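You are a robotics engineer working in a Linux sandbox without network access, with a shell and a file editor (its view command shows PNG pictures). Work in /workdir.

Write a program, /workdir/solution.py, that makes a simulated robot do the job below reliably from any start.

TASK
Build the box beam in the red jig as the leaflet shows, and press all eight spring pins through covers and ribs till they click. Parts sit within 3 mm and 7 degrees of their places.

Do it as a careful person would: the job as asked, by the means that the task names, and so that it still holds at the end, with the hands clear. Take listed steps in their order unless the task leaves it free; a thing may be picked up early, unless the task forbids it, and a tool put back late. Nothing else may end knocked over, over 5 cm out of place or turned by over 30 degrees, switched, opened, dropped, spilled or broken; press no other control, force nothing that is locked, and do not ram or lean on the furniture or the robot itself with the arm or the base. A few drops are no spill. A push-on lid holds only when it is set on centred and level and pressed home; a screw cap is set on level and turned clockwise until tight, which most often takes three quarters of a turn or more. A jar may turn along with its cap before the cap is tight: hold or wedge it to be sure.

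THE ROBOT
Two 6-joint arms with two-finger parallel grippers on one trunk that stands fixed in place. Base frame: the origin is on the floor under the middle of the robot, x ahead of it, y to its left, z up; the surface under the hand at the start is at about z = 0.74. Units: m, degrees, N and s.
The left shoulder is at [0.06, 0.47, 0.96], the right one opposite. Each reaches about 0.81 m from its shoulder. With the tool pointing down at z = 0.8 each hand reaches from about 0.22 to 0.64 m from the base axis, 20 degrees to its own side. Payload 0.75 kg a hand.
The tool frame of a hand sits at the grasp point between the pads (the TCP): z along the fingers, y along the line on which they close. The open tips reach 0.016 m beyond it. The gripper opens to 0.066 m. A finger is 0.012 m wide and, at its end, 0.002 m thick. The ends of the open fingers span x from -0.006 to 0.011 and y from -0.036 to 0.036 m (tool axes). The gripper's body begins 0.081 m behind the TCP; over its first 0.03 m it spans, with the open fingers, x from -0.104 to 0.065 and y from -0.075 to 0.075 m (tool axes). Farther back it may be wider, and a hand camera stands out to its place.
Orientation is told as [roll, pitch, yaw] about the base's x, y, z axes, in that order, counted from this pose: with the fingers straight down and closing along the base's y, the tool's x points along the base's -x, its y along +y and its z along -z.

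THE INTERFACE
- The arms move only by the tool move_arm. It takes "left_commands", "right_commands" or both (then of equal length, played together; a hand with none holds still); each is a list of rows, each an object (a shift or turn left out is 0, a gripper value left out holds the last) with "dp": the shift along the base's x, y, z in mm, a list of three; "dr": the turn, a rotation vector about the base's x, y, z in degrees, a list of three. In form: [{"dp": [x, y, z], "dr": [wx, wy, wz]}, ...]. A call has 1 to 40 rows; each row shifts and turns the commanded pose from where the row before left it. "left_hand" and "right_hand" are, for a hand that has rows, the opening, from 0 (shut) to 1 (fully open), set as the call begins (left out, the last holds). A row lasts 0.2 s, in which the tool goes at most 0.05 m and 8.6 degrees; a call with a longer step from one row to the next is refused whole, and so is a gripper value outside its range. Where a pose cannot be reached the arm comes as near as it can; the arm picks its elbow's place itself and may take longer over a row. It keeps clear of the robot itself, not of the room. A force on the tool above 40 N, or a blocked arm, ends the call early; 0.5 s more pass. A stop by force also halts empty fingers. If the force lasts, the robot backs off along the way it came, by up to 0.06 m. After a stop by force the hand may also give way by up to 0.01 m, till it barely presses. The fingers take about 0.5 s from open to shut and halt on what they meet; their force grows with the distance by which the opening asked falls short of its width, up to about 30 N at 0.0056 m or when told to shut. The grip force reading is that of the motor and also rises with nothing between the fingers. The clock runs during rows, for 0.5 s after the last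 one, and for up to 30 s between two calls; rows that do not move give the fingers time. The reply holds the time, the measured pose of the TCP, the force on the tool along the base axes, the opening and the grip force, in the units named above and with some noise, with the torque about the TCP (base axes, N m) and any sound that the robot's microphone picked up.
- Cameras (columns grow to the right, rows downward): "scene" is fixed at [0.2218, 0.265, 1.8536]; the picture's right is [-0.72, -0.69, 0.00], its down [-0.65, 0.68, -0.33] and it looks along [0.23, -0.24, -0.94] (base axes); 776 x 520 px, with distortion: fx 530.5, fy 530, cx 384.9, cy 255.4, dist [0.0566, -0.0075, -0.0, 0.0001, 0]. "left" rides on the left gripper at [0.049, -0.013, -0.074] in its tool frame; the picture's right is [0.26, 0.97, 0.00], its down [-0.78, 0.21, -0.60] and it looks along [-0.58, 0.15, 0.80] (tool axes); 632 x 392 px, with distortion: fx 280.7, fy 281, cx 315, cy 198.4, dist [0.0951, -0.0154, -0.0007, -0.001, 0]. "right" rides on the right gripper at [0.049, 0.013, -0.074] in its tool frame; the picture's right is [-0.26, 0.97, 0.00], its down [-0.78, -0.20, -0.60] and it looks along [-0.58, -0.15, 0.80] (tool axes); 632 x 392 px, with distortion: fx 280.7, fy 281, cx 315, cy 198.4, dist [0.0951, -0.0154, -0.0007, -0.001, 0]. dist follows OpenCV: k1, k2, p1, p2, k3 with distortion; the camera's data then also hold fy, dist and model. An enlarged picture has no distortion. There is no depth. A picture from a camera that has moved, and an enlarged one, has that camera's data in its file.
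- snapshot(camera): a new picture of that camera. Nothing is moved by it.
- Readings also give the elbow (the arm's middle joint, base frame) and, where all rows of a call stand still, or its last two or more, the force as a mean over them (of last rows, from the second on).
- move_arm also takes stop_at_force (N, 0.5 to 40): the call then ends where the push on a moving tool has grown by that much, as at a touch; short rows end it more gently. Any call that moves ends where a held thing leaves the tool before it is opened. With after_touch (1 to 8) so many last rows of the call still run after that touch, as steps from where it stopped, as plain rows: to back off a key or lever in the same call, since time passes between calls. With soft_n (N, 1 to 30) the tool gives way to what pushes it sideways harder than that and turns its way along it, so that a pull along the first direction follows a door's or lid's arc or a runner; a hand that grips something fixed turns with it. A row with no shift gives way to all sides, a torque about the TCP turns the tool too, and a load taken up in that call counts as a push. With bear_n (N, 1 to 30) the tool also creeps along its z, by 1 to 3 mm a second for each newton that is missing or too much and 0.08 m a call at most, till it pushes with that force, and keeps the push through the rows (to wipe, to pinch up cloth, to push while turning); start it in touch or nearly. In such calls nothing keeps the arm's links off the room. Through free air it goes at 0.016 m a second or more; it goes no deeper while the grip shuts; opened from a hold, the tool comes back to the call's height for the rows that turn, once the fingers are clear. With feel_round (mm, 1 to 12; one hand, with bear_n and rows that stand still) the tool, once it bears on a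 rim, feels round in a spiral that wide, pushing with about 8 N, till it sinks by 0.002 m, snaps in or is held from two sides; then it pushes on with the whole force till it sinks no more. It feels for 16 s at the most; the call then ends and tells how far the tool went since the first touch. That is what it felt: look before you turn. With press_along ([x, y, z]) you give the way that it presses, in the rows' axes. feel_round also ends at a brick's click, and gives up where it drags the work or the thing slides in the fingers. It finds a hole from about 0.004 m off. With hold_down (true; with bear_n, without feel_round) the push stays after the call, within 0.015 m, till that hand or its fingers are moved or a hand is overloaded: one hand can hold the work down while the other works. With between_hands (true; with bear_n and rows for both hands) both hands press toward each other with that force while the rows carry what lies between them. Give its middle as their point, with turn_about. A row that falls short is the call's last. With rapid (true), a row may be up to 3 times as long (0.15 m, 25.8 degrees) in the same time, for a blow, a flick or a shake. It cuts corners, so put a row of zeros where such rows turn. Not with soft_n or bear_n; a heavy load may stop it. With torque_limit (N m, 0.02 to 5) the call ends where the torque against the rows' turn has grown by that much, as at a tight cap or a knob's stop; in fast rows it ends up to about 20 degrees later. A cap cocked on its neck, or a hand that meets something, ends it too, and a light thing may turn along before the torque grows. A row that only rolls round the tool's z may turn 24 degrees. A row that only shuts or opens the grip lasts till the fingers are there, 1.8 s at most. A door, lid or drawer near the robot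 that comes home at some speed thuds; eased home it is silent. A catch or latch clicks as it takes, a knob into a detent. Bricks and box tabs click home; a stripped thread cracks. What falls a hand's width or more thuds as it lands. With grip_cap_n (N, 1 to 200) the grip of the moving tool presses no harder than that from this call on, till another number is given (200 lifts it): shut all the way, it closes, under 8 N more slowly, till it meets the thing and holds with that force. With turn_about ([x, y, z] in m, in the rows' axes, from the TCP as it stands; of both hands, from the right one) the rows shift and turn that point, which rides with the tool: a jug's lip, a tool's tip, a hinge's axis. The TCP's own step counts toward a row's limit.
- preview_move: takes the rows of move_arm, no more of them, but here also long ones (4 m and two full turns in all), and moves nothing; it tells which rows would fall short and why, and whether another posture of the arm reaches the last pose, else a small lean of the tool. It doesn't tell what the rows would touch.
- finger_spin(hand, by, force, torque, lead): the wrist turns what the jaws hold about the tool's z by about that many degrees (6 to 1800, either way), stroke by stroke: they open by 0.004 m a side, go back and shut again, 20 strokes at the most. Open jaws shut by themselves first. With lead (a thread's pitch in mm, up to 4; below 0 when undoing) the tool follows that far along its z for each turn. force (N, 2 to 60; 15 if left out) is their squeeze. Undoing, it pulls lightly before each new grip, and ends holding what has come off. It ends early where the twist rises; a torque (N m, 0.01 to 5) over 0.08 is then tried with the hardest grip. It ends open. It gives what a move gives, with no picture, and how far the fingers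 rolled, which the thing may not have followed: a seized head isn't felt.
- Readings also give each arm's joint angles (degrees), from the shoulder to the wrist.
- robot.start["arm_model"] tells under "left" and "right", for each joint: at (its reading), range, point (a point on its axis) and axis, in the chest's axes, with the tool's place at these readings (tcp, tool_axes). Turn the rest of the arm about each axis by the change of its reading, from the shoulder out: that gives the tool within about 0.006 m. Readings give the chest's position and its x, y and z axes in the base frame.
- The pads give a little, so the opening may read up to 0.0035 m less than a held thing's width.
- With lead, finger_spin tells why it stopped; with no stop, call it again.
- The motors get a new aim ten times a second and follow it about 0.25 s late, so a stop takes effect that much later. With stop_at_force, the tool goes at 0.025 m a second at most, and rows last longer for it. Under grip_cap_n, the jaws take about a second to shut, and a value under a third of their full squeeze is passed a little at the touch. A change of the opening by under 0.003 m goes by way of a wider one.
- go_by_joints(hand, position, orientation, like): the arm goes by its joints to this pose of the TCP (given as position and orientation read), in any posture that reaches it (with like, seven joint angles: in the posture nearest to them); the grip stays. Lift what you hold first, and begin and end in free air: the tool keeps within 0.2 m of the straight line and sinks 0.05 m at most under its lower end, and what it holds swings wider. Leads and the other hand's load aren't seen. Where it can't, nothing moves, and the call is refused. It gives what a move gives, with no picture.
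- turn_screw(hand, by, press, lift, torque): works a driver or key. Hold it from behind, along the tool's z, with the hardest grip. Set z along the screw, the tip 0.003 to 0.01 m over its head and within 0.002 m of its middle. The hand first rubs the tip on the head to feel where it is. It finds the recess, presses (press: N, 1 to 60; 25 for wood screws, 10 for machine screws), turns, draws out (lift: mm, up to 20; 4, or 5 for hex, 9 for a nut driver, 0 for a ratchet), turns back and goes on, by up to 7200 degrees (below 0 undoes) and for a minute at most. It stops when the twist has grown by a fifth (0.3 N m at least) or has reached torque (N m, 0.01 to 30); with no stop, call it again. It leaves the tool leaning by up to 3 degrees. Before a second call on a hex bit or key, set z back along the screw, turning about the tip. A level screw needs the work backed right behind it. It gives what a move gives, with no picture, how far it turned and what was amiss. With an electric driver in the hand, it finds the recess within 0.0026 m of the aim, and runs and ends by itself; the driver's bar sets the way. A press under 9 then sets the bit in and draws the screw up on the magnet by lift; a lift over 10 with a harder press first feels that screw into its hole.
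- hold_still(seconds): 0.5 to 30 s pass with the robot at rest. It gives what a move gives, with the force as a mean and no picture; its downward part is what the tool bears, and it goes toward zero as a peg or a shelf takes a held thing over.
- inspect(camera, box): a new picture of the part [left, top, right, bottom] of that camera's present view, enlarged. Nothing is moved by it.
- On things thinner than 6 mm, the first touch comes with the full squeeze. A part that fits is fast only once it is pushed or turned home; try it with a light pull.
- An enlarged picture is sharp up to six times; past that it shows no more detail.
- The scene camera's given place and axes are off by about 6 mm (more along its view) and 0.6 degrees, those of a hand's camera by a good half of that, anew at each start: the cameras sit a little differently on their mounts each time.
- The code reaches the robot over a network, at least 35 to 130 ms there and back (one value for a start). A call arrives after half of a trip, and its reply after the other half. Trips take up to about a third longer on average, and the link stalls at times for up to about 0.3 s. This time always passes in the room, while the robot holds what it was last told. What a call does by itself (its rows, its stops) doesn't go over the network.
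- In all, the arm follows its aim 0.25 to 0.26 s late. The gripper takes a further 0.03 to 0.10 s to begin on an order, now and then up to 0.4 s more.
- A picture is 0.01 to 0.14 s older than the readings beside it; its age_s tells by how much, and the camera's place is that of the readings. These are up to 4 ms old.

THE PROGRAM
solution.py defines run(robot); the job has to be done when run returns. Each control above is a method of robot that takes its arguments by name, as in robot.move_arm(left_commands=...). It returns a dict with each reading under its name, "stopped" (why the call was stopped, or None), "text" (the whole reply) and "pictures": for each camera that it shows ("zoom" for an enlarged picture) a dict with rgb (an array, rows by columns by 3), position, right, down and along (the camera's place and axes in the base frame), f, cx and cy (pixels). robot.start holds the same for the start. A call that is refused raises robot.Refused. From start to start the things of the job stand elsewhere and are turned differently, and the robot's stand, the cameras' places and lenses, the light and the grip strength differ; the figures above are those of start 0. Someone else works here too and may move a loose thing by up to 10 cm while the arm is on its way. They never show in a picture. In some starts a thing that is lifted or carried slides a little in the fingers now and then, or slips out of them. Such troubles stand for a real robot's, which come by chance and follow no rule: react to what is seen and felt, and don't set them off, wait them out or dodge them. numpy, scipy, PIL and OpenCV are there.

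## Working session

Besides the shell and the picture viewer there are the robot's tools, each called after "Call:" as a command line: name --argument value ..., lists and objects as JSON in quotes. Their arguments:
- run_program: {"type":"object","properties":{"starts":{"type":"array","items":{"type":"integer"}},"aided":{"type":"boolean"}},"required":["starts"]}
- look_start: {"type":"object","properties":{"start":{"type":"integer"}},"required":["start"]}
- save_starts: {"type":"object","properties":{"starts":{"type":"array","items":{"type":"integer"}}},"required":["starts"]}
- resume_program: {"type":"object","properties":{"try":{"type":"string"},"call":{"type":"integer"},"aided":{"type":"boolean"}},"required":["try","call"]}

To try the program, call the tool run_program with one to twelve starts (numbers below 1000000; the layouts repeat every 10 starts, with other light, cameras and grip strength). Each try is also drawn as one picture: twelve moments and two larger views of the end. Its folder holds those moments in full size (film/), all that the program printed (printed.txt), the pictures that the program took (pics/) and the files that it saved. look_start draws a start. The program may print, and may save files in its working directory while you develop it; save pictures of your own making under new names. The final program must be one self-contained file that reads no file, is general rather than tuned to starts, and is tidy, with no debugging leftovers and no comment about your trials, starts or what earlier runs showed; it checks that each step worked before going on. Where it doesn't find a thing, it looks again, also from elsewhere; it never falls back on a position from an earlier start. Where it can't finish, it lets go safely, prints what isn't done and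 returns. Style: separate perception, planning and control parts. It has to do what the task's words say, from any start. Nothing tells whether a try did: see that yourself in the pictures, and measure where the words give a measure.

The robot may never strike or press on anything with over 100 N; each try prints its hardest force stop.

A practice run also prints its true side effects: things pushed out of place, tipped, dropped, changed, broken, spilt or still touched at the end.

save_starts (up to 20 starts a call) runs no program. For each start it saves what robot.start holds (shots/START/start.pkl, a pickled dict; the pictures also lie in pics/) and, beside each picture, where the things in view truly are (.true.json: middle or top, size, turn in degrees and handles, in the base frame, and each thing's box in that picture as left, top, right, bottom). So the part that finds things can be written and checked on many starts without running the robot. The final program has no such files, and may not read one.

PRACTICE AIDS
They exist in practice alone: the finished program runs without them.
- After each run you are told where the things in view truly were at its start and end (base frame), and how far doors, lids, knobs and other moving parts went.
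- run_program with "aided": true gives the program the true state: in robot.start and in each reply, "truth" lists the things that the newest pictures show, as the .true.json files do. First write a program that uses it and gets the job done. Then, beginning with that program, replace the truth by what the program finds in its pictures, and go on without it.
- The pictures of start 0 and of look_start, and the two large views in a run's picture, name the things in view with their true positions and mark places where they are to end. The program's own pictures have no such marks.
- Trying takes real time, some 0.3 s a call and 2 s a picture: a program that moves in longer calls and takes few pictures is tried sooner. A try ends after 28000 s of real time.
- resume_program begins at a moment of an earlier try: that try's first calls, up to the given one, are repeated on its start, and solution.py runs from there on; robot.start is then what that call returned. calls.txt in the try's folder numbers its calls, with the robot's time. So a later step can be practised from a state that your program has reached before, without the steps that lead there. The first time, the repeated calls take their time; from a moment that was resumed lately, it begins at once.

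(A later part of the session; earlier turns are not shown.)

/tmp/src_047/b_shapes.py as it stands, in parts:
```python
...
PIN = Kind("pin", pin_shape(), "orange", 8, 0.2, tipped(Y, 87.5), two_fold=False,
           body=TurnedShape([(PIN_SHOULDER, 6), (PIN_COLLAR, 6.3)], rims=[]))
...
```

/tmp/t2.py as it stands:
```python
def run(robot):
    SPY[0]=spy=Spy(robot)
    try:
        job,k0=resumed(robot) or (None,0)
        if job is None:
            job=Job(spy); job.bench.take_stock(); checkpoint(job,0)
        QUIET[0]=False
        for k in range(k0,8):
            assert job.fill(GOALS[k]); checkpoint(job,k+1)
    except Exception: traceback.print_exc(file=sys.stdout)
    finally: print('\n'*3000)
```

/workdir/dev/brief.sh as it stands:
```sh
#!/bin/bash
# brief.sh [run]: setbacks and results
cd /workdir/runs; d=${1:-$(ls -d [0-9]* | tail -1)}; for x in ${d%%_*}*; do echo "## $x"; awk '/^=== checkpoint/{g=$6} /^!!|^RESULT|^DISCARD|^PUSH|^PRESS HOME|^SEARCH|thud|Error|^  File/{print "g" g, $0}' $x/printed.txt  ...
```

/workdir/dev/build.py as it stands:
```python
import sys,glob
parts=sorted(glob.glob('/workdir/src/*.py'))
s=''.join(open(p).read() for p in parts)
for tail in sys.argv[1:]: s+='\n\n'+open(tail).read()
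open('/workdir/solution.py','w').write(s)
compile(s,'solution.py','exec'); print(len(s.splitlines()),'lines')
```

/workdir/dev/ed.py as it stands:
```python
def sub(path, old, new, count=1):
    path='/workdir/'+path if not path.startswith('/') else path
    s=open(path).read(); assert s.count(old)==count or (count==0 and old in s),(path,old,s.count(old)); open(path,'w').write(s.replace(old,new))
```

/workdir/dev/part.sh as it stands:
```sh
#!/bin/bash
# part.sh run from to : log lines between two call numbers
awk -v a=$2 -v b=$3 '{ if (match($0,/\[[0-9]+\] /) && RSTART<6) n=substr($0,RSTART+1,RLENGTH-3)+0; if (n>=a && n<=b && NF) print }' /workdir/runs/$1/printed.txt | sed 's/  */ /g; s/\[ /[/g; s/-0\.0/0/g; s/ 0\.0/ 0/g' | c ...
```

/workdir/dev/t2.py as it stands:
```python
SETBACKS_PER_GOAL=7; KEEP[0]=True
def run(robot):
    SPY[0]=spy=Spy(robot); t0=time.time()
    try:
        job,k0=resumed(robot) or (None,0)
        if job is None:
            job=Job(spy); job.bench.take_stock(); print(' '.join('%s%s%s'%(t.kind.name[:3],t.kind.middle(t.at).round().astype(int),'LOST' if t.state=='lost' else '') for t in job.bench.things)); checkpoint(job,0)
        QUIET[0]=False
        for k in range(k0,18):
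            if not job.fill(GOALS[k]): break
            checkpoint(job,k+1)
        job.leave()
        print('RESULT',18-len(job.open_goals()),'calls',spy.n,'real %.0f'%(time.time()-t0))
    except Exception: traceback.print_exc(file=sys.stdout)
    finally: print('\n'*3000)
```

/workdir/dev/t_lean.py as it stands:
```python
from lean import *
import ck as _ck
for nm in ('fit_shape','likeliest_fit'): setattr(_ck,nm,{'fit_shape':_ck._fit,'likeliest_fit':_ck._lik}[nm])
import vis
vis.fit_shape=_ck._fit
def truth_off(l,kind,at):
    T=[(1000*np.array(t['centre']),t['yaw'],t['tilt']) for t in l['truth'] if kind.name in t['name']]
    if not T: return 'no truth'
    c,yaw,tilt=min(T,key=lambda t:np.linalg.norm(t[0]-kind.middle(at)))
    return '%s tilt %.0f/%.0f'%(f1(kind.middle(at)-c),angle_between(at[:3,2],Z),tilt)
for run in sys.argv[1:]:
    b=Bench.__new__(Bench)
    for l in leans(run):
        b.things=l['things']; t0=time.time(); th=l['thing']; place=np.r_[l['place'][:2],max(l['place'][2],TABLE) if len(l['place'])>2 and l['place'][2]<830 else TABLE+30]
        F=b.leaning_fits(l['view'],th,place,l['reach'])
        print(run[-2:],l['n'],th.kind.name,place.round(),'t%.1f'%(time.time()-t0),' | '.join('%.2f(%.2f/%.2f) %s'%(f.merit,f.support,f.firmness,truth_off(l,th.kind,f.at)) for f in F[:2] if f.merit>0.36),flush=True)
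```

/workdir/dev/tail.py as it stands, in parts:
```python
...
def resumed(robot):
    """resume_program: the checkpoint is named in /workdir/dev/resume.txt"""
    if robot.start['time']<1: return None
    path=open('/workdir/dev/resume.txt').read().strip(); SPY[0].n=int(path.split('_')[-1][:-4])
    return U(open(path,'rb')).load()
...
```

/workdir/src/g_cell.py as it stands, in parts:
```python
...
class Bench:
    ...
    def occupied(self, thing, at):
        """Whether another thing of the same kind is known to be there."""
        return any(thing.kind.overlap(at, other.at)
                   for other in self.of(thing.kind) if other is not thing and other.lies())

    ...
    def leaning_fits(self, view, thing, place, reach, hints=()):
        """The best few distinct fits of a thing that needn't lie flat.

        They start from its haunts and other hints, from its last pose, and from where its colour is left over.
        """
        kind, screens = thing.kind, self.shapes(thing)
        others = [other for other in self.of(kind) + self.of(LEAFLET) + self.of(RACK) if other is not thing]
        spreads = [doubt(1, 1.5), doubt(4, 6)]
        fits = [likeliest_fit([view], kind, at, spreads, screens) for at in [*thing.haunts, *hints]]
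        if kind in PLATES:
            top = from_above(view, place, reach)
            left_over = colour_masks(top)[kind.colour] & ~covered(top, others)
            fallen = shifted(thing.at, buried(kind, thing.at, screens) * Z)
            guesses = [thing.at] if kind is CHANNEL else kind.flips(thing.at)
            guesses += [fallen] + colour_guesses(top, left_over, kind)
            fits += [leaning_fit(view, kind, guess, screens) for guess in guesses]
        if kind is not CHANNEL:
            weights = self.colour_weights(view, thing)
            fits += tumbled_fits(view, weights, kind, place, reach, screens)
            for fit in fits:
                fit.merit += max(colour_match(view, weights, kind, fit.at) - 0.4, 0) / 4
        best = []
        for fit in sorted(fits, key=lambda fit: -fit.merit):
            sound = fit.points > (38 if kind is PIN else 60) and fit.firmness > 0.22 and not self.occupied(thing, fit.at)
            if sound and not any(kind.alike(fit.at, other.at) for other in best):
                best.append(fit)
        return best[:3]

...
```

```bash
cd /workdir && cat > /tmp/e2.py <<'E'
import sys; sys.path.insert(0,'/workdir/dev')
from ed import sub
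G='/workdir/src/g_cell.py'
sub(G,'''        best = []
        for fit in sorted(fits, key=lambda fit: -fit.merit):
            sound = fit.points > (38 if kind is PIN else 60) and fit.firmness > 0.22 and not self.occupied(thing, fit.at)
''','''        best, fewest = [], 38 if kind is PIN else 60
        for fit in sorted(fits, key=lambda fit: -fit.merit):
            sound = fit.points > fewest and fit.firmness > 0.22 and not self.occupied(thing, fit.at)
''')
E
python3 /tmp/e2.py && awk 'length>120{print FILENAME": "FNR}' src/*.py; cd dev && timeout 500 python3 t_lean.py 048_start80 2>&1 | grep ' pin ' | awk 'NF>7' | cut -c1-200 | tail -60
```

```text
80 1075 pin [ 400. -110.  740.] t0.0 
80 1077 pin [ 650. -110.  740.] t0.1 
80 1082 pin [ 720. -350.  740.] t0.6 0.36(0.43/0.22) [166.0 -301.7 7.0] tilt 110/87
80 1085 pin [ 560. -520.  740.] t0.0 
80 1088 pin [ 400. -350.  740.] t0.1 
80 1262 pin [426.  67. 770.] t0.7 0.65(0.59/0.58) [6.4 -1.7 -7.5] tilt 176/180 | 0.46(0.40/0.40) [5.6 -1.3 -10.3] tilt 140/180
80 1265 pin [512.  76. 770.] t0.7 0.44(0.37/0.35) [1.1 -3.0 -8.5] tilt 176/180
80 1267 pin [ 400. -110.  740.] t0.0 
80 1269 pin [ 650. -110.  740.] t0.0 
80 1274 pin [ 720. -350.  740.] t0.0 
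80 1277 pin [ 560. -520.  740.] t0.0 
80 1280 pin [ 400. -350.  740.] t0.0 
80 1316 pin [418.  65. 770.] t0.7 0.64(0.57/0.56) [3.9 -3.5 -6.6] tilt 176/180 | 0.46(0.39/0.37) [3.7 -1.4 -12.3] tilt 2/180
80 1318 pin [512.  76. 770.] t0.7 0.47(0.40/0.38) [1.0 -3.3 -10.1] tilt 175/180
80 1320 pin [ 400. -110.  740.] t0.0 
80 1322 pin [ 650. -110.  740.] t0.0 
80 1327 pin [ 720. -350.  740.] t0.0 
80 1330 pin [ 560. -520.  740.] t0.0 
80 1333 pin [ 400. -350.  740.] t0.0 
80 1368 pin [429.  67. 770.] t0.8 0.63(0.56/0.54) [4.0 -4.2 -10.2] tilt 176/180 | 0.46(0.40/0.36) [4.0 -3.0 -12.1] tilt 139/180
80 1370 pin [512.  76. 770.] t0.7 0.49(0.41/0.40) [0.9 -3.2 -9.8] tilt 175/180 | 0.36(0.29/0.28) [2.4 -1.8 -9.7] tilt 133/180
80 1372 pin [ 400. -110.  740.] t0.0 
80 1374 pin [ 650. -110.  740.] t0.0 
80 1379 pin [ 720. -350.  740.] t0.0 
80 1382 pin [ 560. -520.  740.] t0.0 
80 1385 pin [ 400. -350.  740.] t0.0 
80 1425 pin [428.  66. 770.] t0.7 0.65(0.59/0.55) [7.0 -1.5 -10.8] tilt 175/180 | 0.44(0.39/0.36) [6.3 -1.3 -16.2] tilt 8/180
80 1427 pin [512.  76. 770.] t0.7 0.49(0.40/0.40) [0.9 -3.2 -9.8] tilt 176/180
80 1429 pin [ 400. -110.  740.] t0.0 
80 1431 pin [ 650. -110.  740.] t0.0 
80 1436 pin [ 720. -350.  740.] t0.0 
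80 1439 pin [ 560. -520.  740.] t0.0 
80 1442 pin [ 400. -350.  740.] t0.0 
80 1478 pin [419.  65. 770.] t0.7 0.65(0.58/0.56) [4.1 -3.4 -7.1] tilt 176/180 | 0.47(0.41/0.36) [3.6 -2.0 -7.9] tilt 139/180
80 1480 pin [512.  76. 770.] t0.7 0.50(0.43/0.42) [1.2 -3.2 -9.7] tilt 175/180
80 1482 pin [ 400. -110.  740.] t0.0 
80 1484 pin [ 650. -110.  740.] t0.0 
80 1489 pin [ 720. -350.  740.] t0.0 
80 1492 pin [ 560. -520.  740.] t0.0 
80 1495 pin [ 400. -350.  740.] t0.0 
80 1561 pin [539.  18. 770.] t0.6 0.50(0.44/0.40) [-1.9 -2.4 -8.1] tilt 56/180 | 0.50(0.51/0.48) [-25.2 -4.5 1.4] tilt 11/1
80 1561 pin [539.  18. 770.] t0.5 0.50(0.44/0.40) [-1.9 -2.4 -8.1] tilt 56/180 | 0.49(0.43/0.42) [1.4 -1.7 -10.7] tilt 6/180
80 1567 pin [542.  16. 770.] t0.3 0.51(0.52/0.49) [-25.3 -4.3 1.2] tilt 11/1
80 1569 pin [429.  67. 770.] t0.6 0.58(0.54/0.51) [-23.5 -2.5 6.3] tilt 10/1
80 1572 pin [549.  14. 809.] t0.1 0.52(0.53/0.49) [-25.8 -4.4 0.3] tilt 9/1
80 1575 pin [512.  76. 770.] t0.2 0.57(0.54/0.52) [-23.6 -4.1 3.9] tilt 12/1
80 1577 pin [548.  12. 807.] t0.1 0.48(0.49/0.45) [-22.6 -1.3 5.8] tilt 8/1
80 1609 pin [419.  67. 770.] t0.8 0.65(0.58/0.57) [4.1 -3.5 -6.4] tilt 176/180 | 0.44(0.40/0.33) [3.6 -2.0 -7.3] tilt 137/180
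80 1611 pin [512.  76. 770.] t1.3 0.49(0.41/0.33) [-28.7 -15.4 1.3] tilt 52/1 | 0.47(0.39/0.38) [1.6 -3.2 -8.3] tilt 176/180
```

```bash
cd /workdir && python3 dev/build.py && cp solution.py /tmp/solution_049.py && rm -rf /tmp/src_049 && cp -r src /tmp/src_049 && python3 dev/build.py dev/tail.py dev/t2.py
```

```text
3021 lines
3152 lines
```

Call:
run_program --starts '[92,94,95,96,98,99,101,107]'

```text
start 92: the program ran to its end; ended at 1946 s after 909 calls; force stops 0; side effects: none; picture: runs/049_start92/film.png
truly, at the start (base frame, m): notched channel middle [0.361, 0.056, 0.763], turned -92.0 degrees; flanged rib middle [0.353, 0.348, 0.759], turned 74.0 degrees; flanged rib middle [0.272, 0.064, 0.759], turned -168.0 degrees; flanged rib middle [0.282, 0.24, 0.759], turned -38.0 degrees; flanged rib middle [0.409, 0.283, 0.759], turned 154.0 degrees; baffle plate middle [0.545, 0.28, 0.779], turned -90.0 degrees; baffle plate middle [0.545, 0.24, 0.779], turned -90.0 degrees; baffle plate middle [0.545, 0.2, 0.779], turned -90.0 degrees; hat cover middle [0.331, -0.393, 0.748], turned 42.0 degrees; hat cover middle [0.443, -0.352, 0.748], turned -96.0 degrees; spring pin middle [0.581, -0.224, 0.746], turned -110.0 degrees; spring pin middle [0.688, -0.272, 0.746], turned -158.0 degrees; spring pin middle [0.583, -0.359, 0.746], turned 164.0 degrees; spring pin middle [0.39, -0.145, 0.746], turned -93.0 degrees; spring pin middle [0.603, -0.076, 0.746], turned -159.0 degrees; spring pin middle [0.354, -0.239, 0.746], turned -173.0 degrees
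truly, at the end (base frame, m): notched channel middle [0.505, -0.04, 0.773], turned -90.0 degrees; flanged rib middle [0.506, -0.135, 0.771], turned 90.0 degrees; baffle plate middle [0.505, -0.168, 0.785], turned 90.0 degrees; baffle plate middle [0.505, -0.04, 0.785], turned -90.0 degrees; baffle plate middle [0.505, 0.088, 0.785], turned -90.0 degrees; hat cover middle [0.505, -0.104, 0.798], turned -90.0 degrees; hat cover middle [0.505, 0.024, 0.798], turned 90.0 degrees; spring pin middle [0.489, -0.134, 0.803], turned 39.0 degrees; spring pin middle [0.521, -0.074, 0.803], turned 128.0 degrees; spring pin middle [0.522, -0.134, 0.803], turned 113.0 degrees; spring pin middle [0.599, -0.053, 0.746], turned 129.0 degrees; spring pin middle [0.522, 0.054, 0.803], turned 130.0 degrees; spring pin middle [0.521, -0.006, 0.803], turned 90.0 degrees; spring pin middle [0.489, 0.054, 0.803], turned 113.0 degrees; spring pin middle [0.488, -0.006, 0.803], turned 96.0 degrees; spacer sleeve middle [0.382, 0.809, 0.769], turned -90.0 degrees

start 94: the program ran to its end; ended at 3114 s after 1267 calls; force stops 0; side effects: none; picture: runs/049_start94/film.png
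truly, at the start (base frame, m): notched channel middle [0.363, -0.03, 0.763], turned -90.0 degrees; flanged rib middle [0.487, 0.373, 0.759], turned -161.0 degrees; flanged rib middle [0.58, 0.161, 0.759], turned -80.0 degrees; flanged rib middle [0.346, 0.185, 0.759], turned -153.0 degrees; flanged rib middle [0.415, 0.194, 0.759], turned -79.0 degrees; baffle plate middle [0.545, 0.28, 0.779], turned -90.0 degrees; baffle plate middle [0.545, 0.24, 0.779], turned -90.0 degrees; baffle plate middle [0.545, 0.2, 0.779], turned -90.0 degrees; hat cover middle [0.283, -0.149, 0.748], turned 80.0 degrees; hat cover middle [0.426, -0.259, 0.748], turned 163.0 degrees; spring pin middle [0.661, -0.401, 0.746], turned -98.0 degrees; spring pin middle [0.423, -0.065, 0.746], turned 170.0 degrees; spring pin middle [0.507, -0.406, 0.746], turned -90.0 degrees; spring pin middle [0.274, -0.403, 0.746], turned -152.0 degrees; spring pin middle [0.438, -0.118, 0.75], turned -63.0 degrees; spring pin middle [0.435, -0.177, 0.746], turned -3.0 degrees
truly, at the end (base frame, m): notched channel middle [0.505, -0.04, 0.773], turned -90.0 degrees; flanged rib middle [0.505, 0.055, 0.771], turned -90.0 degrees; flanged rib middle [0.505, -0.073, 0.771], turned -90.0 degrees; flanged rib middle [0.505, -0.135, 0.771], turned 90.0 degrees; flanged rib middle [0.505, -0.007, 0.771], turned 90.0 degrees; baffle plate middle [0.506, -0.167, 0.785], turned 90.0 degrees; baffle plate middle [0.506, -0.039, 0.785], turned 90.0 degrees; baffle plate middle [0.505, 0.089, 0.785], turned -90.0 degrees; hat cover middle [0.505, 0.024, 0.798], turned 90.0 degrees; hat cover middle [0.506, -0.104, 0.798], turned 90.0 degrees; spring pin middle [0.488, 0.054, 0.803], turned 95.0 degrees; spring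 pin middle [0.521, -0.134, 0.803], turned 97.0 degrees; spring pin middle [0.492, -0.077, 0.809], turned 83.0 degrees; spring pin middle [0.488, -0.006, 0.803], turned 95.0 degrees; spring pin middle [0.522, -0.074, 0.803], turned 92.0 degrees; spring pin middle [0.521, -0.006, 0.803], turned 177.0 degrees

start 95: the program ran to its end; ended at 2249 s after 1007 calls; force stops 0; side effects: none; picture: runs/049_start95/film.png
truly, at the start (base frame, m): notched channel middle [0.378, -0.001, 0.763], turned 94.0 degrees; flanged rib middle [0.364, 0.207, 0.759], turned -17.0 degrees; flanged rib middle [0.375, 0.382, 0.759], turned 89.0 degrees; flanged rib middle [0.458, 0.429, 0.759], turned -146.0 degrees; flanged rib middle [0.666, 0.227, 0.759], turned -126.0 degrees; baffle plate middle [0.545, 0.38, 0.779], turned -90.0 degrees; baffle plate middle [0.545, 0.34, 0.779], turned -90.0 degrees; baffle plate middle [0.545, 0.3, 0.779], turned -90.0 degrees; hat cover middle [0.36, -0.292, 0.748], turned 118.0 degrees; hat cover middle [0.493, -0.366, 0.748], turned -8.0 degrees; spring pin middle [0.627, -0.06, 0.746], turned -172.0 degrees; spring pin middle [0.625, 0.085, 0.746], turned -41.0 degrees; spring pin middle [0.27, 0.052, 0.746], turned 42.0 degrees; spring pin middle [0.407, -0.194, 0.746], turned 87.0 degrees; spring pin middle [0.673, -0.129, 0.746], turned 168.0 degrees; spring pin middle [0.442, -0.119, 0.746], turned -159.0 degrees
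truly, at the end (base frame, m): notched channel middle [0.505, 0.06, 0.773], turned 90.0 degrees; flanged rib middle [0.505, 0.094, 0.771], turned 90.0 degrees; flanged rib middle [0.505, 0.155, 0.771], turned -90.0 degrees; flanged rib middle [0.505, 0.028, 0.771], turned -90.0 degrees; baffle plate middle [0.505, -0.068, 0.785], turned 90.0 degrees; baffle plate middle [0.505, 0.06, 0.785], turned -90.0 degrees; baffle plate middle [0.505, 0.188, 0.785], turned 90.0 degrees; hat cover middle [0.504, 0.125, 0.798], turned 90.0 degrees; hat cover middle [0.505, -0.004, 0.798], turned -90.0 degrees; spring pin middle [0.488, 0.027, 0.803], turned -38.0 degrees; spring pin middle [0.521, 0.027, 0.803], turned -87.0 degrees; spring pin middle [0.521, 0.154, 0.803], turned 68.0 degrees; spring pin middle [0.521, 0.095, 0.803], turned 104.0 degrees; spring pin middle [0.488, -0.033, 0.803], turned 112.0 degrees; spring pin middle [0.488, 0.095, 0.803], turned 69.0 degrees; spring pin middle [0.521, -0.034, 0.803], turned 94.0 degrees

start 96: the program ran to its end; ended at 2285 s after 1094 calls; force stops 0; side effects: none; picture: runs/049_start96/film.png
truly, at the start (base frame, m): notched channel middle [0.421, 0.097, 0.763], turned -91.0 degrees; flanged rib middle [0.328, 0.014, 0.759], turned -114.0 degrees; flanged rib middle [0.715, 0.336, 0.759], turned 87.0 degrees; flanged rib middle [0.454, 0.294, 0.759], turned 56.0 degrees; flanged rib middle [0.35, 0.309, 0.759], turned -123.0 degrees; baffle plate middle [0.595, 0.43, 0.779], turned -90.0 degrees; baffle plate middle [0.595, 0.39, 0.779], turned -90.0 degrees; baffle plate middle [0.595, 0.35, 0.779], turned -90.0 degrees; hat cover middle [0.362, -0.21, 0.748], turned 16.0 degrees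; hat cover middle [0.484, -0.269, 0.748], turned -75.0 degrees; spring pin middle [0.628, 0.052, 0.746], turned 158.0 degrees; spring pin middle [0.685, -0.289, 0.746], turned 38.0 degrees; spring pin middle [0.291, -0.113, 0.746], turned -73.0 degrees; spring pin middle [0.461, -0.149, 0.746], turned 20.0 degrees; spring pin middle [0.49, 0.089, 0.746], turned -167.0 degrees; spring pin middle [0.493, -0.092, 0.746], turned 72.0 degrees
truly, at the end (base frame, m): notched channel middle [0.555, 0.11, 0.773], turned -90.0 degrees; flanged rib middle [0.554, 0.077, 0.771], turned -90.0 degrees; flanged rib middle [0.555, 0.015, 0.771], turned 90.0 degrees; flanged rib middle [0.555, 0.143, 0.771], turned 90.0 degrees; baffle plate middle [0.555, -0.018, 0.785], turned 90.0 degrees; baffle plate middle [0.555, 0.11, 0.785], turned -90.0 degrees; baffle plate middle [0.555, 0.238, 0.785], turned -90.0 degrees; hat cover middle [0.555, 0.046, 0.798], turned -90.0 degrees; hat cover middle [0.554, 0.175, 0.798], turned 90.0 degrees; spring pin middle [0.571, 0.204, 0.803], turned 140.0 degrees; spring pin middle [0.538, 0.016, 0.803], turned 59.0 degrees; spring pin middle [0.571, 0.076, 0.803], turned 85.0 degrees; spring pin middle [0.571, 0.144, 0.804], turned 124.0 degrees; spring pin middle [0.538, 0.077, 0.803], turned 156.0 degrees; spring pin middle [0.571, 0.016, 0.803], turned 73.0 degrees; spring pin middle [0.538, 0.204, 0.804], turned 115.0 degrees

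start 98: the program ran to its end; ended at 1920 s after 859 calls; force stops 0; side effects: none; picture: runs/049_start98/film.png
truly, at the start (base frame, m): notched channel middle [0.386, 0.0, 0.763], turned -112.0 degrees; flanged rib middle [0.437, 0.316, 0.759], turned 82.0 degrees; flanged rib middle [0.655, 0.202, 0.759], turned -165.0 degrees; flanged rib middle [0.595, 0.433, 0.759], turned -33.0 degrees; flanged rib middle [0.424, 0.249, 0.759], turned 12.0 degrees; baffle plate middle [0.595, 0.33, 0.779], turned -90.0 degrees; baffle plate middle [0.595, 0.29, 0.779], turned -90.0 degrees; baffle plate middle [0.595, 0.25, 0.779], turned -90.0 degrees; hat cover middle [0.34, -0.399, 0.748], turned -93.0 degrees; hat cover middle [0.443, -0.237, 0.748], turned 2.0 degrees; spring pin middle [0.642, -0.052, 0.746], turned -118.0 degrees; spring pin middle [0.516, -0.159, 0.755], turned -3.0 degrees; spring pin middle [0.656, -0.125, 0.746], turned 134.0 degrees; spring pin middle [0.334, -0.28, 0.746], turned -144.0 degrees; spring pin middle [0.496, 0.074, 0.755], turned -82.0 degrees; spring pin middle [0.593, -0.422, 0.746], turned 92.0 degrees
truly, at the end (base frame, m): notched channel middle [0.555, 0.01, 0.773], turned -90.0 degrees; flanged rib middle [0.555, -0.084, 0.771], turned 90.0 degrees; baffle plate middle [0.555, -0.118, 0.785], turned 90.0 degrees; baffle plate middle [0.556, 0.011, 0.785], turned -90.0 degrees; baffle plate middle [0.556, 0.138, 0.785], turned -90.0 degrees; hat cover middle [0.556, 0.074, 0.798], turned -90.0 degrees; hat cover middle [0.555, -0.053, 0.798], turned -90.0 degrees; spring pin middle [0.572, 0.104, 0.803], turned 141.0 degrees; spring pin middle [0.572, -0.084, 0.803], turned 78.0 degrees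; spring pin middle [0.539, -0.084, 0.803], turned 77.0 degrees; spring pin middle [0.539, 0.104, 0.803], turned 148.0 degrees; spring pin middle [0.572, -0.024, 0.803], turned 142.0 degrees; spring pin middle [0.539, 0.044, 0.803], turned 67.0 degrees; spring pin middle [0.572, 0.044, 0.803], turned 98.0 degrees; spring pin middle [0.538, -0.024, 0.803], turned 104.0 degrees

start 99: the program ran to its end; ended at 1957 s after 836 calls; force stops 0; side effects: none; picture: runs/049_start99/film.png
truly, at the start (base frame, m): notched channel middle [0.43, 0.003, 0.763], turned -91.0 degrees; flanged rib middle [0.335, 0.25, 0.759], turned 172.0 degrees; flanged rib middle [0.551, 0.401, 0.759], turned 100.0 degrees; flanged rib middle [0.708, 0.134, 0.759], turned -164.0 degrees; flanged rib middle [0.438, 0.419, 0.759], turned 165.0 degrees; baffle plate middle [0.595, 0.33, 0.779], turned -90.0 degrees; baffle plate middle [0.595, 0.29, 0.779], turned -90.0 degrees; baffle plate middle [0.595, 0.25, 0.779], turned -90.0 degrees; hat cover middle [0.328, -0.219, 0.748], turned -91.0 degrees; hat cover middle [0.438, -0.237, 0.748], turned 113.0 degrees; spring pin middle [0.65, -0.228, 0.746], turned 49.0 degrees; spring pin middle [0.679, -0.443, 0.746], turned -152.0 degrees; spring pin middle [0.356, -0.377, 0.746], turned -179.0 degrees; spring pin middle [0.648, -0.061, 0.746], turned 153.0 degrees; spring pin middle [0.432, -0.395, 0.746], turned -77.0 degrees; spring pin middle [0.346, 0.046, 0.746], turned -84.0 degrees
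truly, at the end (base frame, m): notched channel middle [0.555, 0.01, 0.773], turned -90.0 degrees; flanged rib middle [0.555, 0.043, 0.771], turned 90.0 degrees; flanged rib middle [0.555, -0.085, 0.771], turned 90.0 degrees; flanged rib middle [0.555, -0.023, 0.771], turned -90.0 degrees; baffle plate middle [0.555, -0.118, 0.785], turned 90.0 degrees; baffle plate middle [0.556, 0.011, 0.785], turned -90.0 degrees; baffle plate middle [0.555, 0.138, 0.785], turned -90.0 degrees; hat cover middle [0.555, 0.074, 0.798], turned -90.0 degrees; hat cover middle [0.555, -0.053, 0.798], turned -90.0 degrees; spring pin middle [0.571, -0.024, 0.803], turned 141.0 degrees; spring pin middle [0.538, 0.044, 0.803], turned 136.0 degrees; spring pin middle [0.571, 0.044, 0.803], turned 113.0 degrees; spring pin middle [0.539, -0.083, 0.803], turned -122.0 degrees; spring pin middle [0.538, 0.104, 0.803], turned 70.0 degrees; spring pin middle [0.571, 0.104, 0.802], turned 4.0 degrees; spring pin middle [0.572, -0.083, 0.803], turned 56.0 degrees

start 101: the program ran to its end; ended at 1625 s after 771 calls; force stops 0; side effects: none; picture: runs/049_start101/film.png
truly, at the start (base frame, m): notched channel middle [0.409, 0.086, 0.763], turned 93.0 degrees; flanged rib middle [0.609, 0.102, 0.759], turned -9.0 degrees; flanged rib middle [0.663, 0.263, 0.759], turned -86.0 degrees; flanged rib middle [0.638, 0.185, 0.759], turned -18.0 degrees; flanged rib middle [0.389, 0.315, 0.759], turned -66.0 degrees; baffle plate middle [0.545, 0.33, 0.779], turned -90.0 degrees; baffle plate middle [0.545, 0.29, 0.779], turned -90.0 degrees; baffle plate middle [0.545, 0.25, 0.779], turned -90.0 degrees; hat cover middle [0.674, -0.314, 0.748], turned 42.0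 degrees; hat cover middle [0.626, -0.079, 0.748], turned 102.0 degrees; spring pin middle [0.398, -0.255, 0.746], turned -31.0 degrees; spring pin middle [0.325, -0.301, 0.746], turned 120.0 degrees; spring pin middle [0.523, -0.183, 0.746], turned -101.0 degrees; spring pin middle [0.277, -0.172, 0.746], turned 118.0 degrees; spring pin middle [0.321, -0.018, 0.746], turned 91.0 degrees; spring pin middle [0.436, -0.108, 0.746], turned 10.0 degrees
truly, at the end (base frame, m): notched channel middle [0.505, 0.01, 0.773], turned 90.0 degrees; flanged rib middle [0.505, 0.105, 0.771], turned -90.0 degrees; baffle plate middle [0.506, -0.118, 0.785], turned 90.0 degrees; baffle plate middle [0.505, 0.011, 0.785], turned -90.0 degrees; baffle plate middle [0.506, 0.138, 0.785], turned -90.0 degrees; hat cover middle [0.505, 0.074, 0.798], turned 90.0 degrees; hat cover middle [0.506, -0.053, 0.798], turned 90.0 degrees; spring pin middle [0.522, -0.083, 0.803], turned 93.0 degrees; spring pin middle [0.489, 0.104, 0.803], turned 100.0 degrees; spring pin middle [0.489, -0.024, 0.803], turned 127.0 degrees; spring pin middle [0.521, 0.045, 0.803], turned 125.0 degrees; spring pin middle [0.522, -0.024, 0.803], turned 102.0 degrees; spring pin middle [0.489, -0.083, 0.803], turned 165.0 degrees; spring pin middle [0.522, 0.104, 0.803], turned 106.0 degrees; spring pin middle [0.488, 0.045, 0.803], turned 106.0 degrees; spacer sleeve middle [0.382, 0.859, 0.769], turned -90.0 degrees

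start 107: the program ran to its end; ended at 1965 s after 898 calls; force stops 0; side effects: none; picture: runs/049_start107/film.png
truly, at the start (base frame, m): notched channel middle [0.375, -0.029, 0.763], turned -98.0 degrees; flanged rib middle [0.527, 0.137, 0.759], turned 7.0 degrees; flanged rib middle [0.565, 0.305, 0.759], turned -76.0 degrees; flanged rib middle [0.511, 0.253, 0.759], turned -78.0 degrees; flanged rib middle [0.431, 0.302, 0.759], turned -103.0 degrees; baffle plate middle [0.595, 0.23, 0.779], turned -90.0 degrees; baffle plate middle [0.595, 0.19, 0.779], turned -90.0 degrees; baffle plate middle [0.595, 0.15, 0.779], turned -90.0 degrees; hat cover middle [0.382, -0.383, 0.748], turned -84.0 degrees; hat cover middle [0.457, -0.34, 0.748], turned -86.0 degrees; spring pin middle [0.366, -0.258, 0.746], turned 22.0 degrees; spring pin middle [0.479, -0.065, 0.749], turned -92.0 degrees; spring pin middle [0.319, -0.203, 0.746], turned 7.0 degrees; spring pin middle [0.529, -0.278, 0.746], turned -114.0 degrees; spring pin middle [0.627, -0.214, 0.748], turned -85.0 degrees; spring pin middle [0.78, -0.43, 0.746], turned 29.0 degrees
truly, at the end (base frame, m): notched channel middle [0.555, -0.09, 0.773], turned -90.0 degrees; flanged rib middle [0.555, 0.005, 0.771], turned -90.0 degrees; flanged rib middle [0.555, -0.056, 0.771], turned 90.0 degrees; baffle plate middle [0.555, -0.09, 0.785], turned 90.0 degrees; baffle plate middle [0.555, -0.218, 0.785], turned -90.0 degrees; baffle plate middle [0.555, 0.038, 0.785], turned -90.0 degrees; hat cover middle [0.555, -0.025, 0.798], turned -90.0 degrees; hat cover middle [0.555, -0.154, 0.798], turned -90.0 degrees; spring pin middle [0.571, 0.004, 0.803], turned 98.0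 degrees; spring pin middle [0.538, -0.124, 0.803], turned 77.0 degrees; spring pin middle [0.571, -0.055, 0.803], turned 87.0 degrees; spring pin middle [0.538, -0.056, 0.803], turned -81.0 degrees; spring pin middle [0.571, -0.124, 0.803], turned 78.0 degrees; spring pin middle [0.539, -0.184, 0.802], turned -95.0 degrees; spring pin middle [0.538, 0.004, 0.803], turned 93.0 degrees; spring pin middle [0.572, -0.184, 0.803], turned 74.0 degrees
```

```bash
cd /workdir && dev/brief.sh 049
```

```text
## 049_start101
g0) PUSH pin [526. -186. 746.] by right t0L way [38. 8. 0.]
g0) PUSH pin [527. -187. 746.] by right t0H way [38. 7. 0.]
g3) !! [159] the fingers shut to 54 mm on the rib
g18) RESULT 18 calls 771 real 1222
## 049_start107
g0) PUSH pin [785. -426. 746.] by right t49H way [-13. 23. 0.]
g0) PUSH pin [784. -430. 746.] by right t49L way [-20. 33. 0.]
g0) !! [73] the fingers shut to 3 mm on the pin
g0) !! [75] the pin is not seen in the fingers
g0) DISCARD pin
g0) !! [84] the right arm's move ended early: stopped in row 2 (right hand): the held thing left the tool
g6) !! [340] the baffle is not seen in the fingers
g6) !! [341] the left arm's move ended early: stopped in row 1 (left hand): the held thing left the tool
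g8) !! [454] the right arm's move ended early: stopped in row 7 (right hand): the held thing left the tool
g8) !! [487] the cover has slid in the fingers
g16) !! [830] the pin slides aside
g16) !! [840] the pin isn't home
g16) PRESS HOME [0.8 0.0 2.4 -1.2 0.5 -108.0]
g18) RESULT 18 calls 898 real 1406
## 049_start92
g0) PUSH pin [582. -356. 746.] by right t0L way [5. -59. 0.]
g0) PUSH pin [585. -353. 746.] by right t0H way [6. -59. 0.]
g14) !! [622] the pin is not seen in its place
g17) PUSH pin [608. -60. 746.] by right t37L way [-11. 12. 0.]
g17) PUSH pin [608. -57. 746.] by right t37L way [-11. 12. 0.]
g17) !! [812] no hand gets at the pin
g17) SEARCH ['pin']
g17) !! [823] no hand gets at the pin
g17) SEARCH ['pin']
g17) !! [837] no hand gets at the pin
g17) SEARCH ['pin']
g17) !! [851] no hand gets at the pin
g17) SEARCH ['pin']
g17) !! [865] no hand gets at the pin
g17) SEARCH ['pin']
g17) !! [879] no hand gets at the pin
g17) SEARCH ['pin']
g17) !! [893] no hand gets at the pin
g17) SEARCH ['pin']
g17) !! [907] no hand gets at the pin
g17) RESULT 17 calls 909 real 1465
## 049_start94
g1) !! [83] the left arm's move ended early: stopped in row 10 (left hand): the held thing left the tool
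g17) !! [782] the fingers shut to 16 mm on the pin
g17) !! [859] the pin is not seen in its place
g17) SEARCH ['pin']
g17) !! [927] no pin is to be seen
g17) SEARCH ['pin']
g17) !! [995] no pin is to be seen
g17) SEARCH ['pin']
g17) !! [1062] no pin is to be seen
g17) SEARCH ['pin']
g17) !! [1130] no pin is to be seen
g17) SEARCH ['pin']
g17) !! [1198] no pin is to be seen
g17) SEARCH ['pin']
g17) !! [1265] no pin is to be seen
g17) RESULT 17 calls 1267 real 2025
## 049_start95
g10) !! [443] the left arm's move ended early: stopped in row 14 (left hand): the held thing left the tool
g10) !! [518] the pin is not seen in its place
g10) !! [542] the fingers shut to 17 mm on the pin
g10) !! [582] the fingers shut to 21 mm on the pin
g18) RESULT 18 calls 1007 real 1582
## 049_start96
g0) PUSH pin [624. 51. 747.] by left t37H way [16. 36. 0.]
g1) !! [114] the rib is held up, 14 mm short
g1) !! [139] the rib is held up, 13 mm short
g2) !! [187] the rib is held up, 12 mm short
g5) !! [321] the baffle is held up, 14 mm short
g8) !! [452] the cover is not seen in the fingers
g8) !! [453] the left arm's move ended early: stopped in row 2 (left hand): the held thing left the tool
g8) !! [486] the cover has slid in the fingers
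g15) !! [927] the pin has slid in the fingers
g16) !! [984] the fingers shut to 17 mm on the pin
g18) RESULT 18 calls 1094 real 1656
## 049_start98
g14) !! [677] the pin isn't home
g14) PRESS HOME [0.5 -0.4 3.4 -1.1 -1.4 -95.8]
g18) RESULT 18 calls 859 real 1383
## 049_start99
g0) !! [46] the pin is not where it was
g0) !! [63] the left arm's move ended early: stopped in row 10 (left hand): the held thing left the tool
g2) !! [132] the rib is not seen in the fingers
g2) !! [133] the left arm's move ended early: stopped in row 1 (left hand): the held thing left the tool
g10) !! [486] the pin has slid in the fingers
g17) PUSH pin [494. -43. 747.] by left t37L way [-27. -53. 0.]
g18) RESULT 18 calls 836 real 1464
```

```bash
cd /workdir && head -3 runs/049_start92/printed.txt | cut -c1-700; grep 'PICK pin\|PUSH\|SURVEY\|SET DOWN' runs/049_start92/printed.txt | sed 's/  */ /g' | cut -c1-260 | head -60; dev/part.sh 049_start92 770 825 | grep -v 'glide\|seen_pl'
```

```text
lea[803  43 872] jig[505 -34 751] pin[ 534 -316  748] rac[546 247 751] baf[546 207 780] baf[546 247 780] baf[546 287 780] cha[361  61 764] rib[354 358 759] rib[410 292 759] rib[272  72 759] rib[283 250 759] cov[ 331 -389  748] cov[ 442 -348  748] pin[ 515 -494  746] pin[ 389 -143  746] pin[604 -72 746] pin[ 581 -221  747] pin[ 353 -235  746] pin[ 299 -131  746] pin[ 582 -356  746] pin[ 688 -269  746]
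=== checkpoint call 47 (goal 0) t=141 cpu=9
PICK pin [604. -72. 746.] by right t32H o65.0 w45.0 sk[0 0] cost 3.5 final False
PICK pin [604. -72. 746.] by right t32H o65.0 w45.0 sk[0 0] cost 3.5 final False
SET DOWN [ 273. -286. 745.] t33H
PUSH pin [ 582. -356. 746.] by right t0L way [ 5. -59. 0.]
PUSH pin [ 585. -353. 746.] by right t0H way [ 6. -59. 0.]
SURVEY baf[546 207 780] baf[546 247 780] baf[546 287 780] cha[361 61 764] rib[354 358 759] rib[410 293 759] rib[272 72 759] rib[283 250 759] cov[ 330 -389 748] cov[ 442 -348 748] pin[ 515 -494 746] pin[ 390 -140 746] pin[ 292 -286 746] pin[ 580 -221 747] pin[ 
SET DOWN [326. 0. 740.] t1H
SET DOWN [326. 0. 740.] t32L
PICK pin [ 292. -286. 746.] by right t39H o32 w12 sk[0 0] cost 2.4 final True
PICK pin [ 353. -235. 746.] by right t39H o32 w12 sk[0 0] cost 1.2 final True
PICK pin [ 300. -131. 746.] by right t39H o32 w12 sk[0 0] cost 0.3 final True
PICK pin [ 515. -494. 746.] by right t34H o32 w12 sk[0 0] cost 0.1 final True
PICK pin [ 390. -140. 746.] by right t34H o32 w12 sk[0 0] cost 2.4 final True
SURVEY pin[608 -60 746] pin[ 580 -221 747] pin[ 576 -401 746] pin[ 688 -269 746]
PICK pin [ 576. -401. 746.] by right t15L o65.0 w45.0 sk[0 0] cost 2.0 final False
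SET DOWN [304. 18. 745.] t15L
PICK pin [318. -1. 746.] by right t40H o32 w12 sk[0 0] cost 1.2 final True
PICK pin [ 688. -269. 746.] by right t32L o65.0 w45.0 sk[0 0] cost 2.1 final False
SET DOWN [ 311. -111. 745.] t33L
PICK pin [ 318. -131. 746.] by right t40H o32 w12 sk[0 0] cost 1.2 final True
PICK pin [ 580. -221. 747.] by right t42L o57.0 w45.0 sk[0 0] cost 1.3 final False
SET DOWN [ 311. -111. 745.] t42L
PICK pin [ 317. -132. 746.] by right t40H o32 w12 sk[0 0] cost 0.0 final True
PUSH pin [608. -60. 746.] by right t37L way [-11. 12. 0.]
PUSH pin [608. -57. 746.] by right t37L way [-11. 12. 0.]
SURVEY pin[599 -48 746]
SURVEY pin[599 -47 746]
SURVEY pin[599 -47 746]
SURVEY pin[599 -47 746]
SURVEY pin[599 -47 746]
SURVEY pin[599 -47 746]
SURVEY pin[598 -47 746]
SURVEY pin[599 -47 746]
 [770] step h16 [0.6 -0.4 15.8] rot 0.7
 [771] hold #0 0.53/0.45 0.56/0.47 d [0.2 -0.1 -0.2 -0.2 -0.1 0]
 [772] step h13 [1.2 0.2 12.0] rot 0.9
 [773] step h9 [2.4 0.8 10.9] rot 0.2
 [774] press 4 at [483.9 -125.3 831.5] F [-3.4 -4.4 5.8] w 12.6
 [776] step h20 [0.5 0.3 19.7] rot 0.9
 [777] step h16 [0.6 0.5 15.6] rot 0.6
 [779] step h20 [0.5 -0.2 21.1] rot 0.4
 [780] step h16 [0.4 -0.6 15.7] rot 0.8
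 [781] hold #0 0.54/0.44 0.58/0.47 d [0.2 -0.1 -0.1 -0.1 -0.1 0]
 [782] step h13 [0.2 0.3 12.6] rot 0.8
 [783] step h9 [0.2 -0.1 8.9] rot 0.3
 [784] press 4 at [483.6 -126.0 828.5] F [-0.4 -0.3 5.0] w 12.6
 [785] hold #0 0.50/0.47 0.51/0.49 d [-0.1 -0.2 -0.1 -0.1 0.1 0]
 [786] press 8 at [483.3 -126.3 825.7] F [3.3 3.5 6.6] w 12.6
 [787] press 11 at [483.2 -126.2 823.7] F [-0.3 2.5 12.1] w 12.6
 [788] move_arm: heard: snap
 [788] press 14 at [482.4 -126.4 819.3] F [-1.6 -1.2 15.8] w 12.6
 [789] press 0 at [482.4 -126.2 819.3] F [0.7 1.1 -0.7] w 12.6
 [790] grip 32 -> 31.7 force 0
=== checkpoint call 791 (goal 17) t=1670 cpu=103
PUSH pin [608. -60. 746.] by right t37L way [-11. 12. 0.]
 [794] resting_fit 0.44/0.40 n90 d [0.5 2.8 0 0 0 -0.2]
 [794] resting_fit 0.32/0.30 n88 d [1.7 4.1 0.2 -0.1 0.1 -0.3]
PUSH pin [608. -57. 746.] by right t37L way [-11. 12. 0.]
 [796] resting_fit 0.45/0.39 n94 d [0.0 0.4 -0.2 0 0 0.3]
 [796] resting_fit 0.31/0.28 n92 d [0.7 1.7 0.1 -0.1 0.1 -2.1]
 [798] step h4 [-0.4 0.5 3.2] rot 0.5
 [799] step h0 [0.8 1.1 0.4] rot 0.5
 [801] step h0 [-0.1 2.6 0.4] rot 0.3
SURVEY pin[599 -48 746]
!! [812] no hand gets at the pin
no hand gets at the pin
SEARCH ['pin']
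 [823] look_at [599. -48. 770.] from [-40. -69. 214.]
SURVEY pin[599 -47 746]
!! [823] no hand gets at the pin
no hand gets at the pin
SEARCH ['pin']
```

```bash
cd /workdir && dev/part.sh 049_start94 770 930 | grep -v 'glide\|seen_pl\|LEANING' | head -120
```

```text
 [770] step h3 [0.2 -1.1 3.0] rot 0.4
 [771] step h-1 [0.3 0.4 -0.9] rot 0.4
 [772] grip 65.0 -> 64.7 force 0
PICK pin [302. -131. 746.] by right t40H o32 w12 sk[0 0] cost 0 final True
 [776] resting_fit 0.47/0.39 n95 d [1.4 0.8 -0.4 -0.3 -0.1 -0.7]
 [776] resting_fit 0.37/0.31 n96 d [0.3 -0.7 -0.2 0.2 0.1 -2.7]
 [778] step h4 [1.5 -0.1 3.3] rot 1.1
 [779] step h0 [0.8 -1.0 -0.7] rot 1.1
 [780] grip 0 -> 28.0 force 2.9
 [781] grip 0 -> 15.8 force 2.5
 [782] grip 32 -> 32.3 force 0
!! [782] the fingers shut to 16 mm on the pin
the fingers shut to 16 mm on the pin
SURVEY pin[303 -131 746]
PICK pin [303. -131. 746.] by right t39H o32 w12 sk[0 0] cost 0.1 final True
 [798] resting_fit 0.47/0.39 n95 d [0.9 1.3 -0.4 -0.3 -0.1 -4.3]
 [798] resting_fit 0.35/0.27 n96 d [-3.6 -1.0 -0.1 0.1 0.1 -7.1]
 [800] step h4 [0.6 0.1 4.4] rot 1.0
 [801] step h0 [1.0 0.5 0.2] rot 0.4
 [802] grip 0 -> 13.2 force 6.7
 [803] grip 0 -> 12.9 force 33.6
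 [805] hold #0 0.45/0.39 0.52/0.42 0.51/0.42 d [-0.5 0.2 0.3 0.1 0 0.4]
BUILD IN pin [-34. 16.5 30.3] by right t48L bend 72
 [808] hold #0 0.47/0.39 0.53/0.51 d [0 0 -1.1 -0.1 -0.2 0]
 [812] look_across 0.54/0.48 n96 d [-0.2 -1.5 0.6 -0.2 0.8 0]
 [814] step h20 [-0.3 0.5 19.9] rot 0.3
 [815] step h16 [1.0 0.9 15.4] rot 0.4
 [817] step h20 [1.0 0.8 20.0] rot 0.6
 [818] step h16 [0.7 -0.6 16.2] rot 0.3
 [820] step h20 [-1.4 0.2 18.5] rot 0.7
 [821] step h16 [-0.3 1.9 15.5] rot 0.2
 [823] step h20 [0 -0.8 20.5] rot 0.5
 [824] step h16 [-0.7 -0.6 15.8] rot 0.6
 [825] hold #0 0.49/0.43 0.51/0.46 0.53/0.47 d [0 -0.1 -0.3 -0.2 0 0]
 [826] step h13 [-0.2 -0.3 12.7] rot 0.8
 [827] step h9 [0.6 0.1 9.7] rot 1.0
 [828] press 4 at [486.8 -79.1 828.8] F [0.9 3.2 3.3] w 12.9
 [830] step h20 [-0.4 0.6 20.0] rot 0.7
 [831] step h16 [0.6 0.8 17.1] rot 0.8
 [833] step h20 [-0.8 -1.0 20.2] rot 0.8
 [834] step h16 [0 0.3 15.9] rot 0.9
 [835] hold #0 0.52/0.42 0.55/0.48 d [0.2 0 -0.1 -0.1 -0.1 0]
 [836] step h13 [1.5 1.0 14.8] rot 0.5
 [837] step h9 [2.2 1.5 14.6] rot 0.9
 [838] press 4 at [489.6 -77.8 834.1] F [0.9 3.1 7.0] w 12.9
 [840] step h20 [-1.0 -1.8 18.0] rot 0.5
 [841] step h16 [0.1 0.3 16.3] rot 0.4
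 [842] hold #0 0.49/0.41 0.53/0.46 d [0.2 -0.1 -0.1 -0.1 0 0]
 [843] step h13 [0.1 1.0 11.9] rot 0.6
 [844] step h9 [2.6 1.9 11.6] rot 0.9
 [845] press 4 at [485.9 -78.0 831.3] F [-1.8 -3.0 5.9] w 12.9
 [846] hold #0 0.50/0.45 0.51/0.47 0.52/0.48 d [-0.2 -0.2 0 -0.2 0.2 0]
 [847] press 8 at [486.5 -77.8 831.4] F [1.6 3.2 8.7] w 12.9
 [848] press 11 at [486.6 -77.9 831.3] F [0.3 -0.2 9.8] w 12.9
 [849] press 14 at [486.9 -77.8 831.2] F [-4.1 -5.9 14.9] w 12.9
 [850] press 17 at [487.7 -77.6 830.7] F [2.1 2.4 16.8] w 12.9
 [851] press 0 at [488.5 -78.5 831.4] F [3.0 5.7 -1.9] w 12.9
 [852] grip 32 -> 31.4 force 0.2
 [857] look_at [494. -81. 803.] from [-45. -168. 151.]
 [857] set #2 0.15/0.08 0.21/0.14 0.34/0.16 d [13.8 2.0 3.8 5.7 26.2 10.3]
 [859] look_at [494. -81. 803.] from [-84. -45. 139.]
 [859] set #2 0.14/0.09 0.26/0.20 0.39/0.34 d [26.0 -1.7 -1.5 -2.2 9.5 -3.5]
!! [859] the pin is not seen in its place
the pin is not seen in its place
SEARCH ['pin']
 [875] look_at [497. -79. 770.] from [-59. -55. 216.]
 [875] leaning_fits #0 00/0.00 00/0.00 d [0.0 0 0 0 0 0]
 [875] leaning_fits #1 0.13/0.08 0.28/0.22 d [5.3 -3.5 1.0 6.5 6.7 0]
 [877] look_at [302. -130. 770.] from [49. -30. 162.]
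 [877] leaning_fits #0 05/0.00 06/0.00 d [-0.2 0 0 -0.1 0 -0.2]
 [877] leaning_fits #0 00/0.00 00/0.00 d [0.0 0 0 0 0 0]
 [879] look_at [494. -81. 770.] from [-73. 11. 183.]
 [879] leaning_fits #0 00/0.00 00/0.00 d [0.0 0 0 0 0 0]
 [879] leaning_fits #1 0.13/0.08 0.21/0.15 d [-3.9 0.8 -2.0 -0.9 -7.2 -0.1]
 [881] look_at [400. -110. 740.] from [45. -34. 189.]
 [881] leaning_fits #0 01/0.01 01/0.01 d [0.0 0 0 0 0 0]
 [881] leaning_fits #1 03/0.00 0.11/0.07 d [-3.8 4.0 0.8 -6.2 -6.1 0]
 [885] look_at [650. -110. 740.] from [-39. -64. 213.]
 [885] leaning_fits #0 00/0.00 00/0.00 d [0.0 0 0 0 0 0]
 [885] leaning_fits #0 00/0.00 00/0.00 d [0.0 0 0 0 0 0]
 [888] look_at [720. -350. 740.] from [-52. -33. 203.]
 [888] leaning_fits #0 00/0.00 00/0.00 d [0.0 0 0 0 0 0]
 [888] leaning_fits #0 00/0.00 00/0.00 d [0.0 0 0 0 0 0]
 [890] look_at [560. -520. 740.] from [-1. -57. 188.]
 [890] leaning_fits #0 04/0.01 04/0.01 d [0.0 0 -0.1 0.1 0 0]
 [890] leaning_fits #0 00/0.00 00/0.00 d [0.0 0 0 0 0 0]
 [892] look_at [400. -350. 740.] from [24. -52. 189.]
 [892] leaning_fits #0 02/0.02 02/0.02 d [0.0 0 0 0 0 0]
 [892] leaning_fits #0 00/0.00 00/0.00 d [0.0 0 0 0 0 0]
 [895] look_at [400. 110. 740.] from [-8. -61. 205.]
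 [895] leaning_fits #0 00/0.00 00/0.00 d [0.0 0 0 0 0 0]
 [895] leaning_fits #0 00/0.00 00/0.00 d [0.0 0 0 0 0 0]
 [898] look_at [650. 110. 740.] from [-116. -74. 279.]
 [898] leaning_fits #0 00/0.00 00/0.00 d [0.0 0 0 0 0 0]
 [898] leaning_fits #0 00/0.00 00/0.00 d [0.0 0 0 0 0 0]
 [903] look_at [720. 350. 740.] from [-36. 46. 204.]
 [903] leaning_fits #0 00/0.00 00/0.00 d [0.0 0 0 0 0 0]
 [903] leaning_fits #0 00/0.00 00/0.00 d [0.0 0 0 0 0 0]
 [906] look_at [560. 520. 740.] from [37. -42. 189.]
 [906] leaning_fits #0 00/0.00 00/0.00 d [0.0 0 0 0 0 0]
 [906] leaning_fits #0 00/0.00 00/0.00 d [0.0 0 0 0 0 0]
 [908] look_at [400. 350. 740.] from [16. -59. 190.]
 [908] leaning_fits #0 00/0.00 00/0.00 d [0.0 0 0 0 0 0]
 [908] leaning_fits #0 00/0.00 00/0.00 d [0.0 0 0 0 0 0]
 [910] look_at [497. -79. 770.] from [-16. 151. 203.]
 [910] leaning_fits #0 01/0.01 01/0.01 d [0.0 0 0 0 0 0]
 [910] leaning_fits #1 0.21/0.10 0.29/0.11 d [-2.4 -7.5 8.7 10.4 0.5 0]
 [912] look_at [302. -130. 770.] from [-67. 112. 190.]
 [912] leaning_fits #0 02/0.01 02/0.01 d [0.0 0 0 0 0 0]
 [912] leaning_fits #0 00/0.00 00/0.00 d [0.0 0 0 0 0 0]
 [915] look_at [494. -81. 770.] from [60. 157. 190.]
 [915] leaning_fits #0 00/0.00 00/0.00 d [0.0 0 0 0 0 0]
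 [915] leaning_fits #1 0.18/0.10 0.24/0.22 d [4.6 -5.8 5.3 8.0 6.0 0]
 [918] look_at [497. -79. 770.] from [-160. 73. 149.]
 [918] leaning_fits #0 00/0.00 00/0.00 d [0.0 0 0 0 0 0]
 [918] leaning_fits #1 0.26/0.18 0.35/0.22 d [4.0 0.4 5.6 7.9 1.0 0]
 [921] look_at [302. -130. 770.] from [102. 136. 193.]
 [921] leaning_fits #0 02/0.01 02/0.02 d [0 0 0 0 0 0]
 [921] leaning_fits #0 00/0.00 00/0.00 d [0.0 0 0 0 0 0]
 [924] look_at [494. -81. 770.] from [-121. 124. 149.]
```

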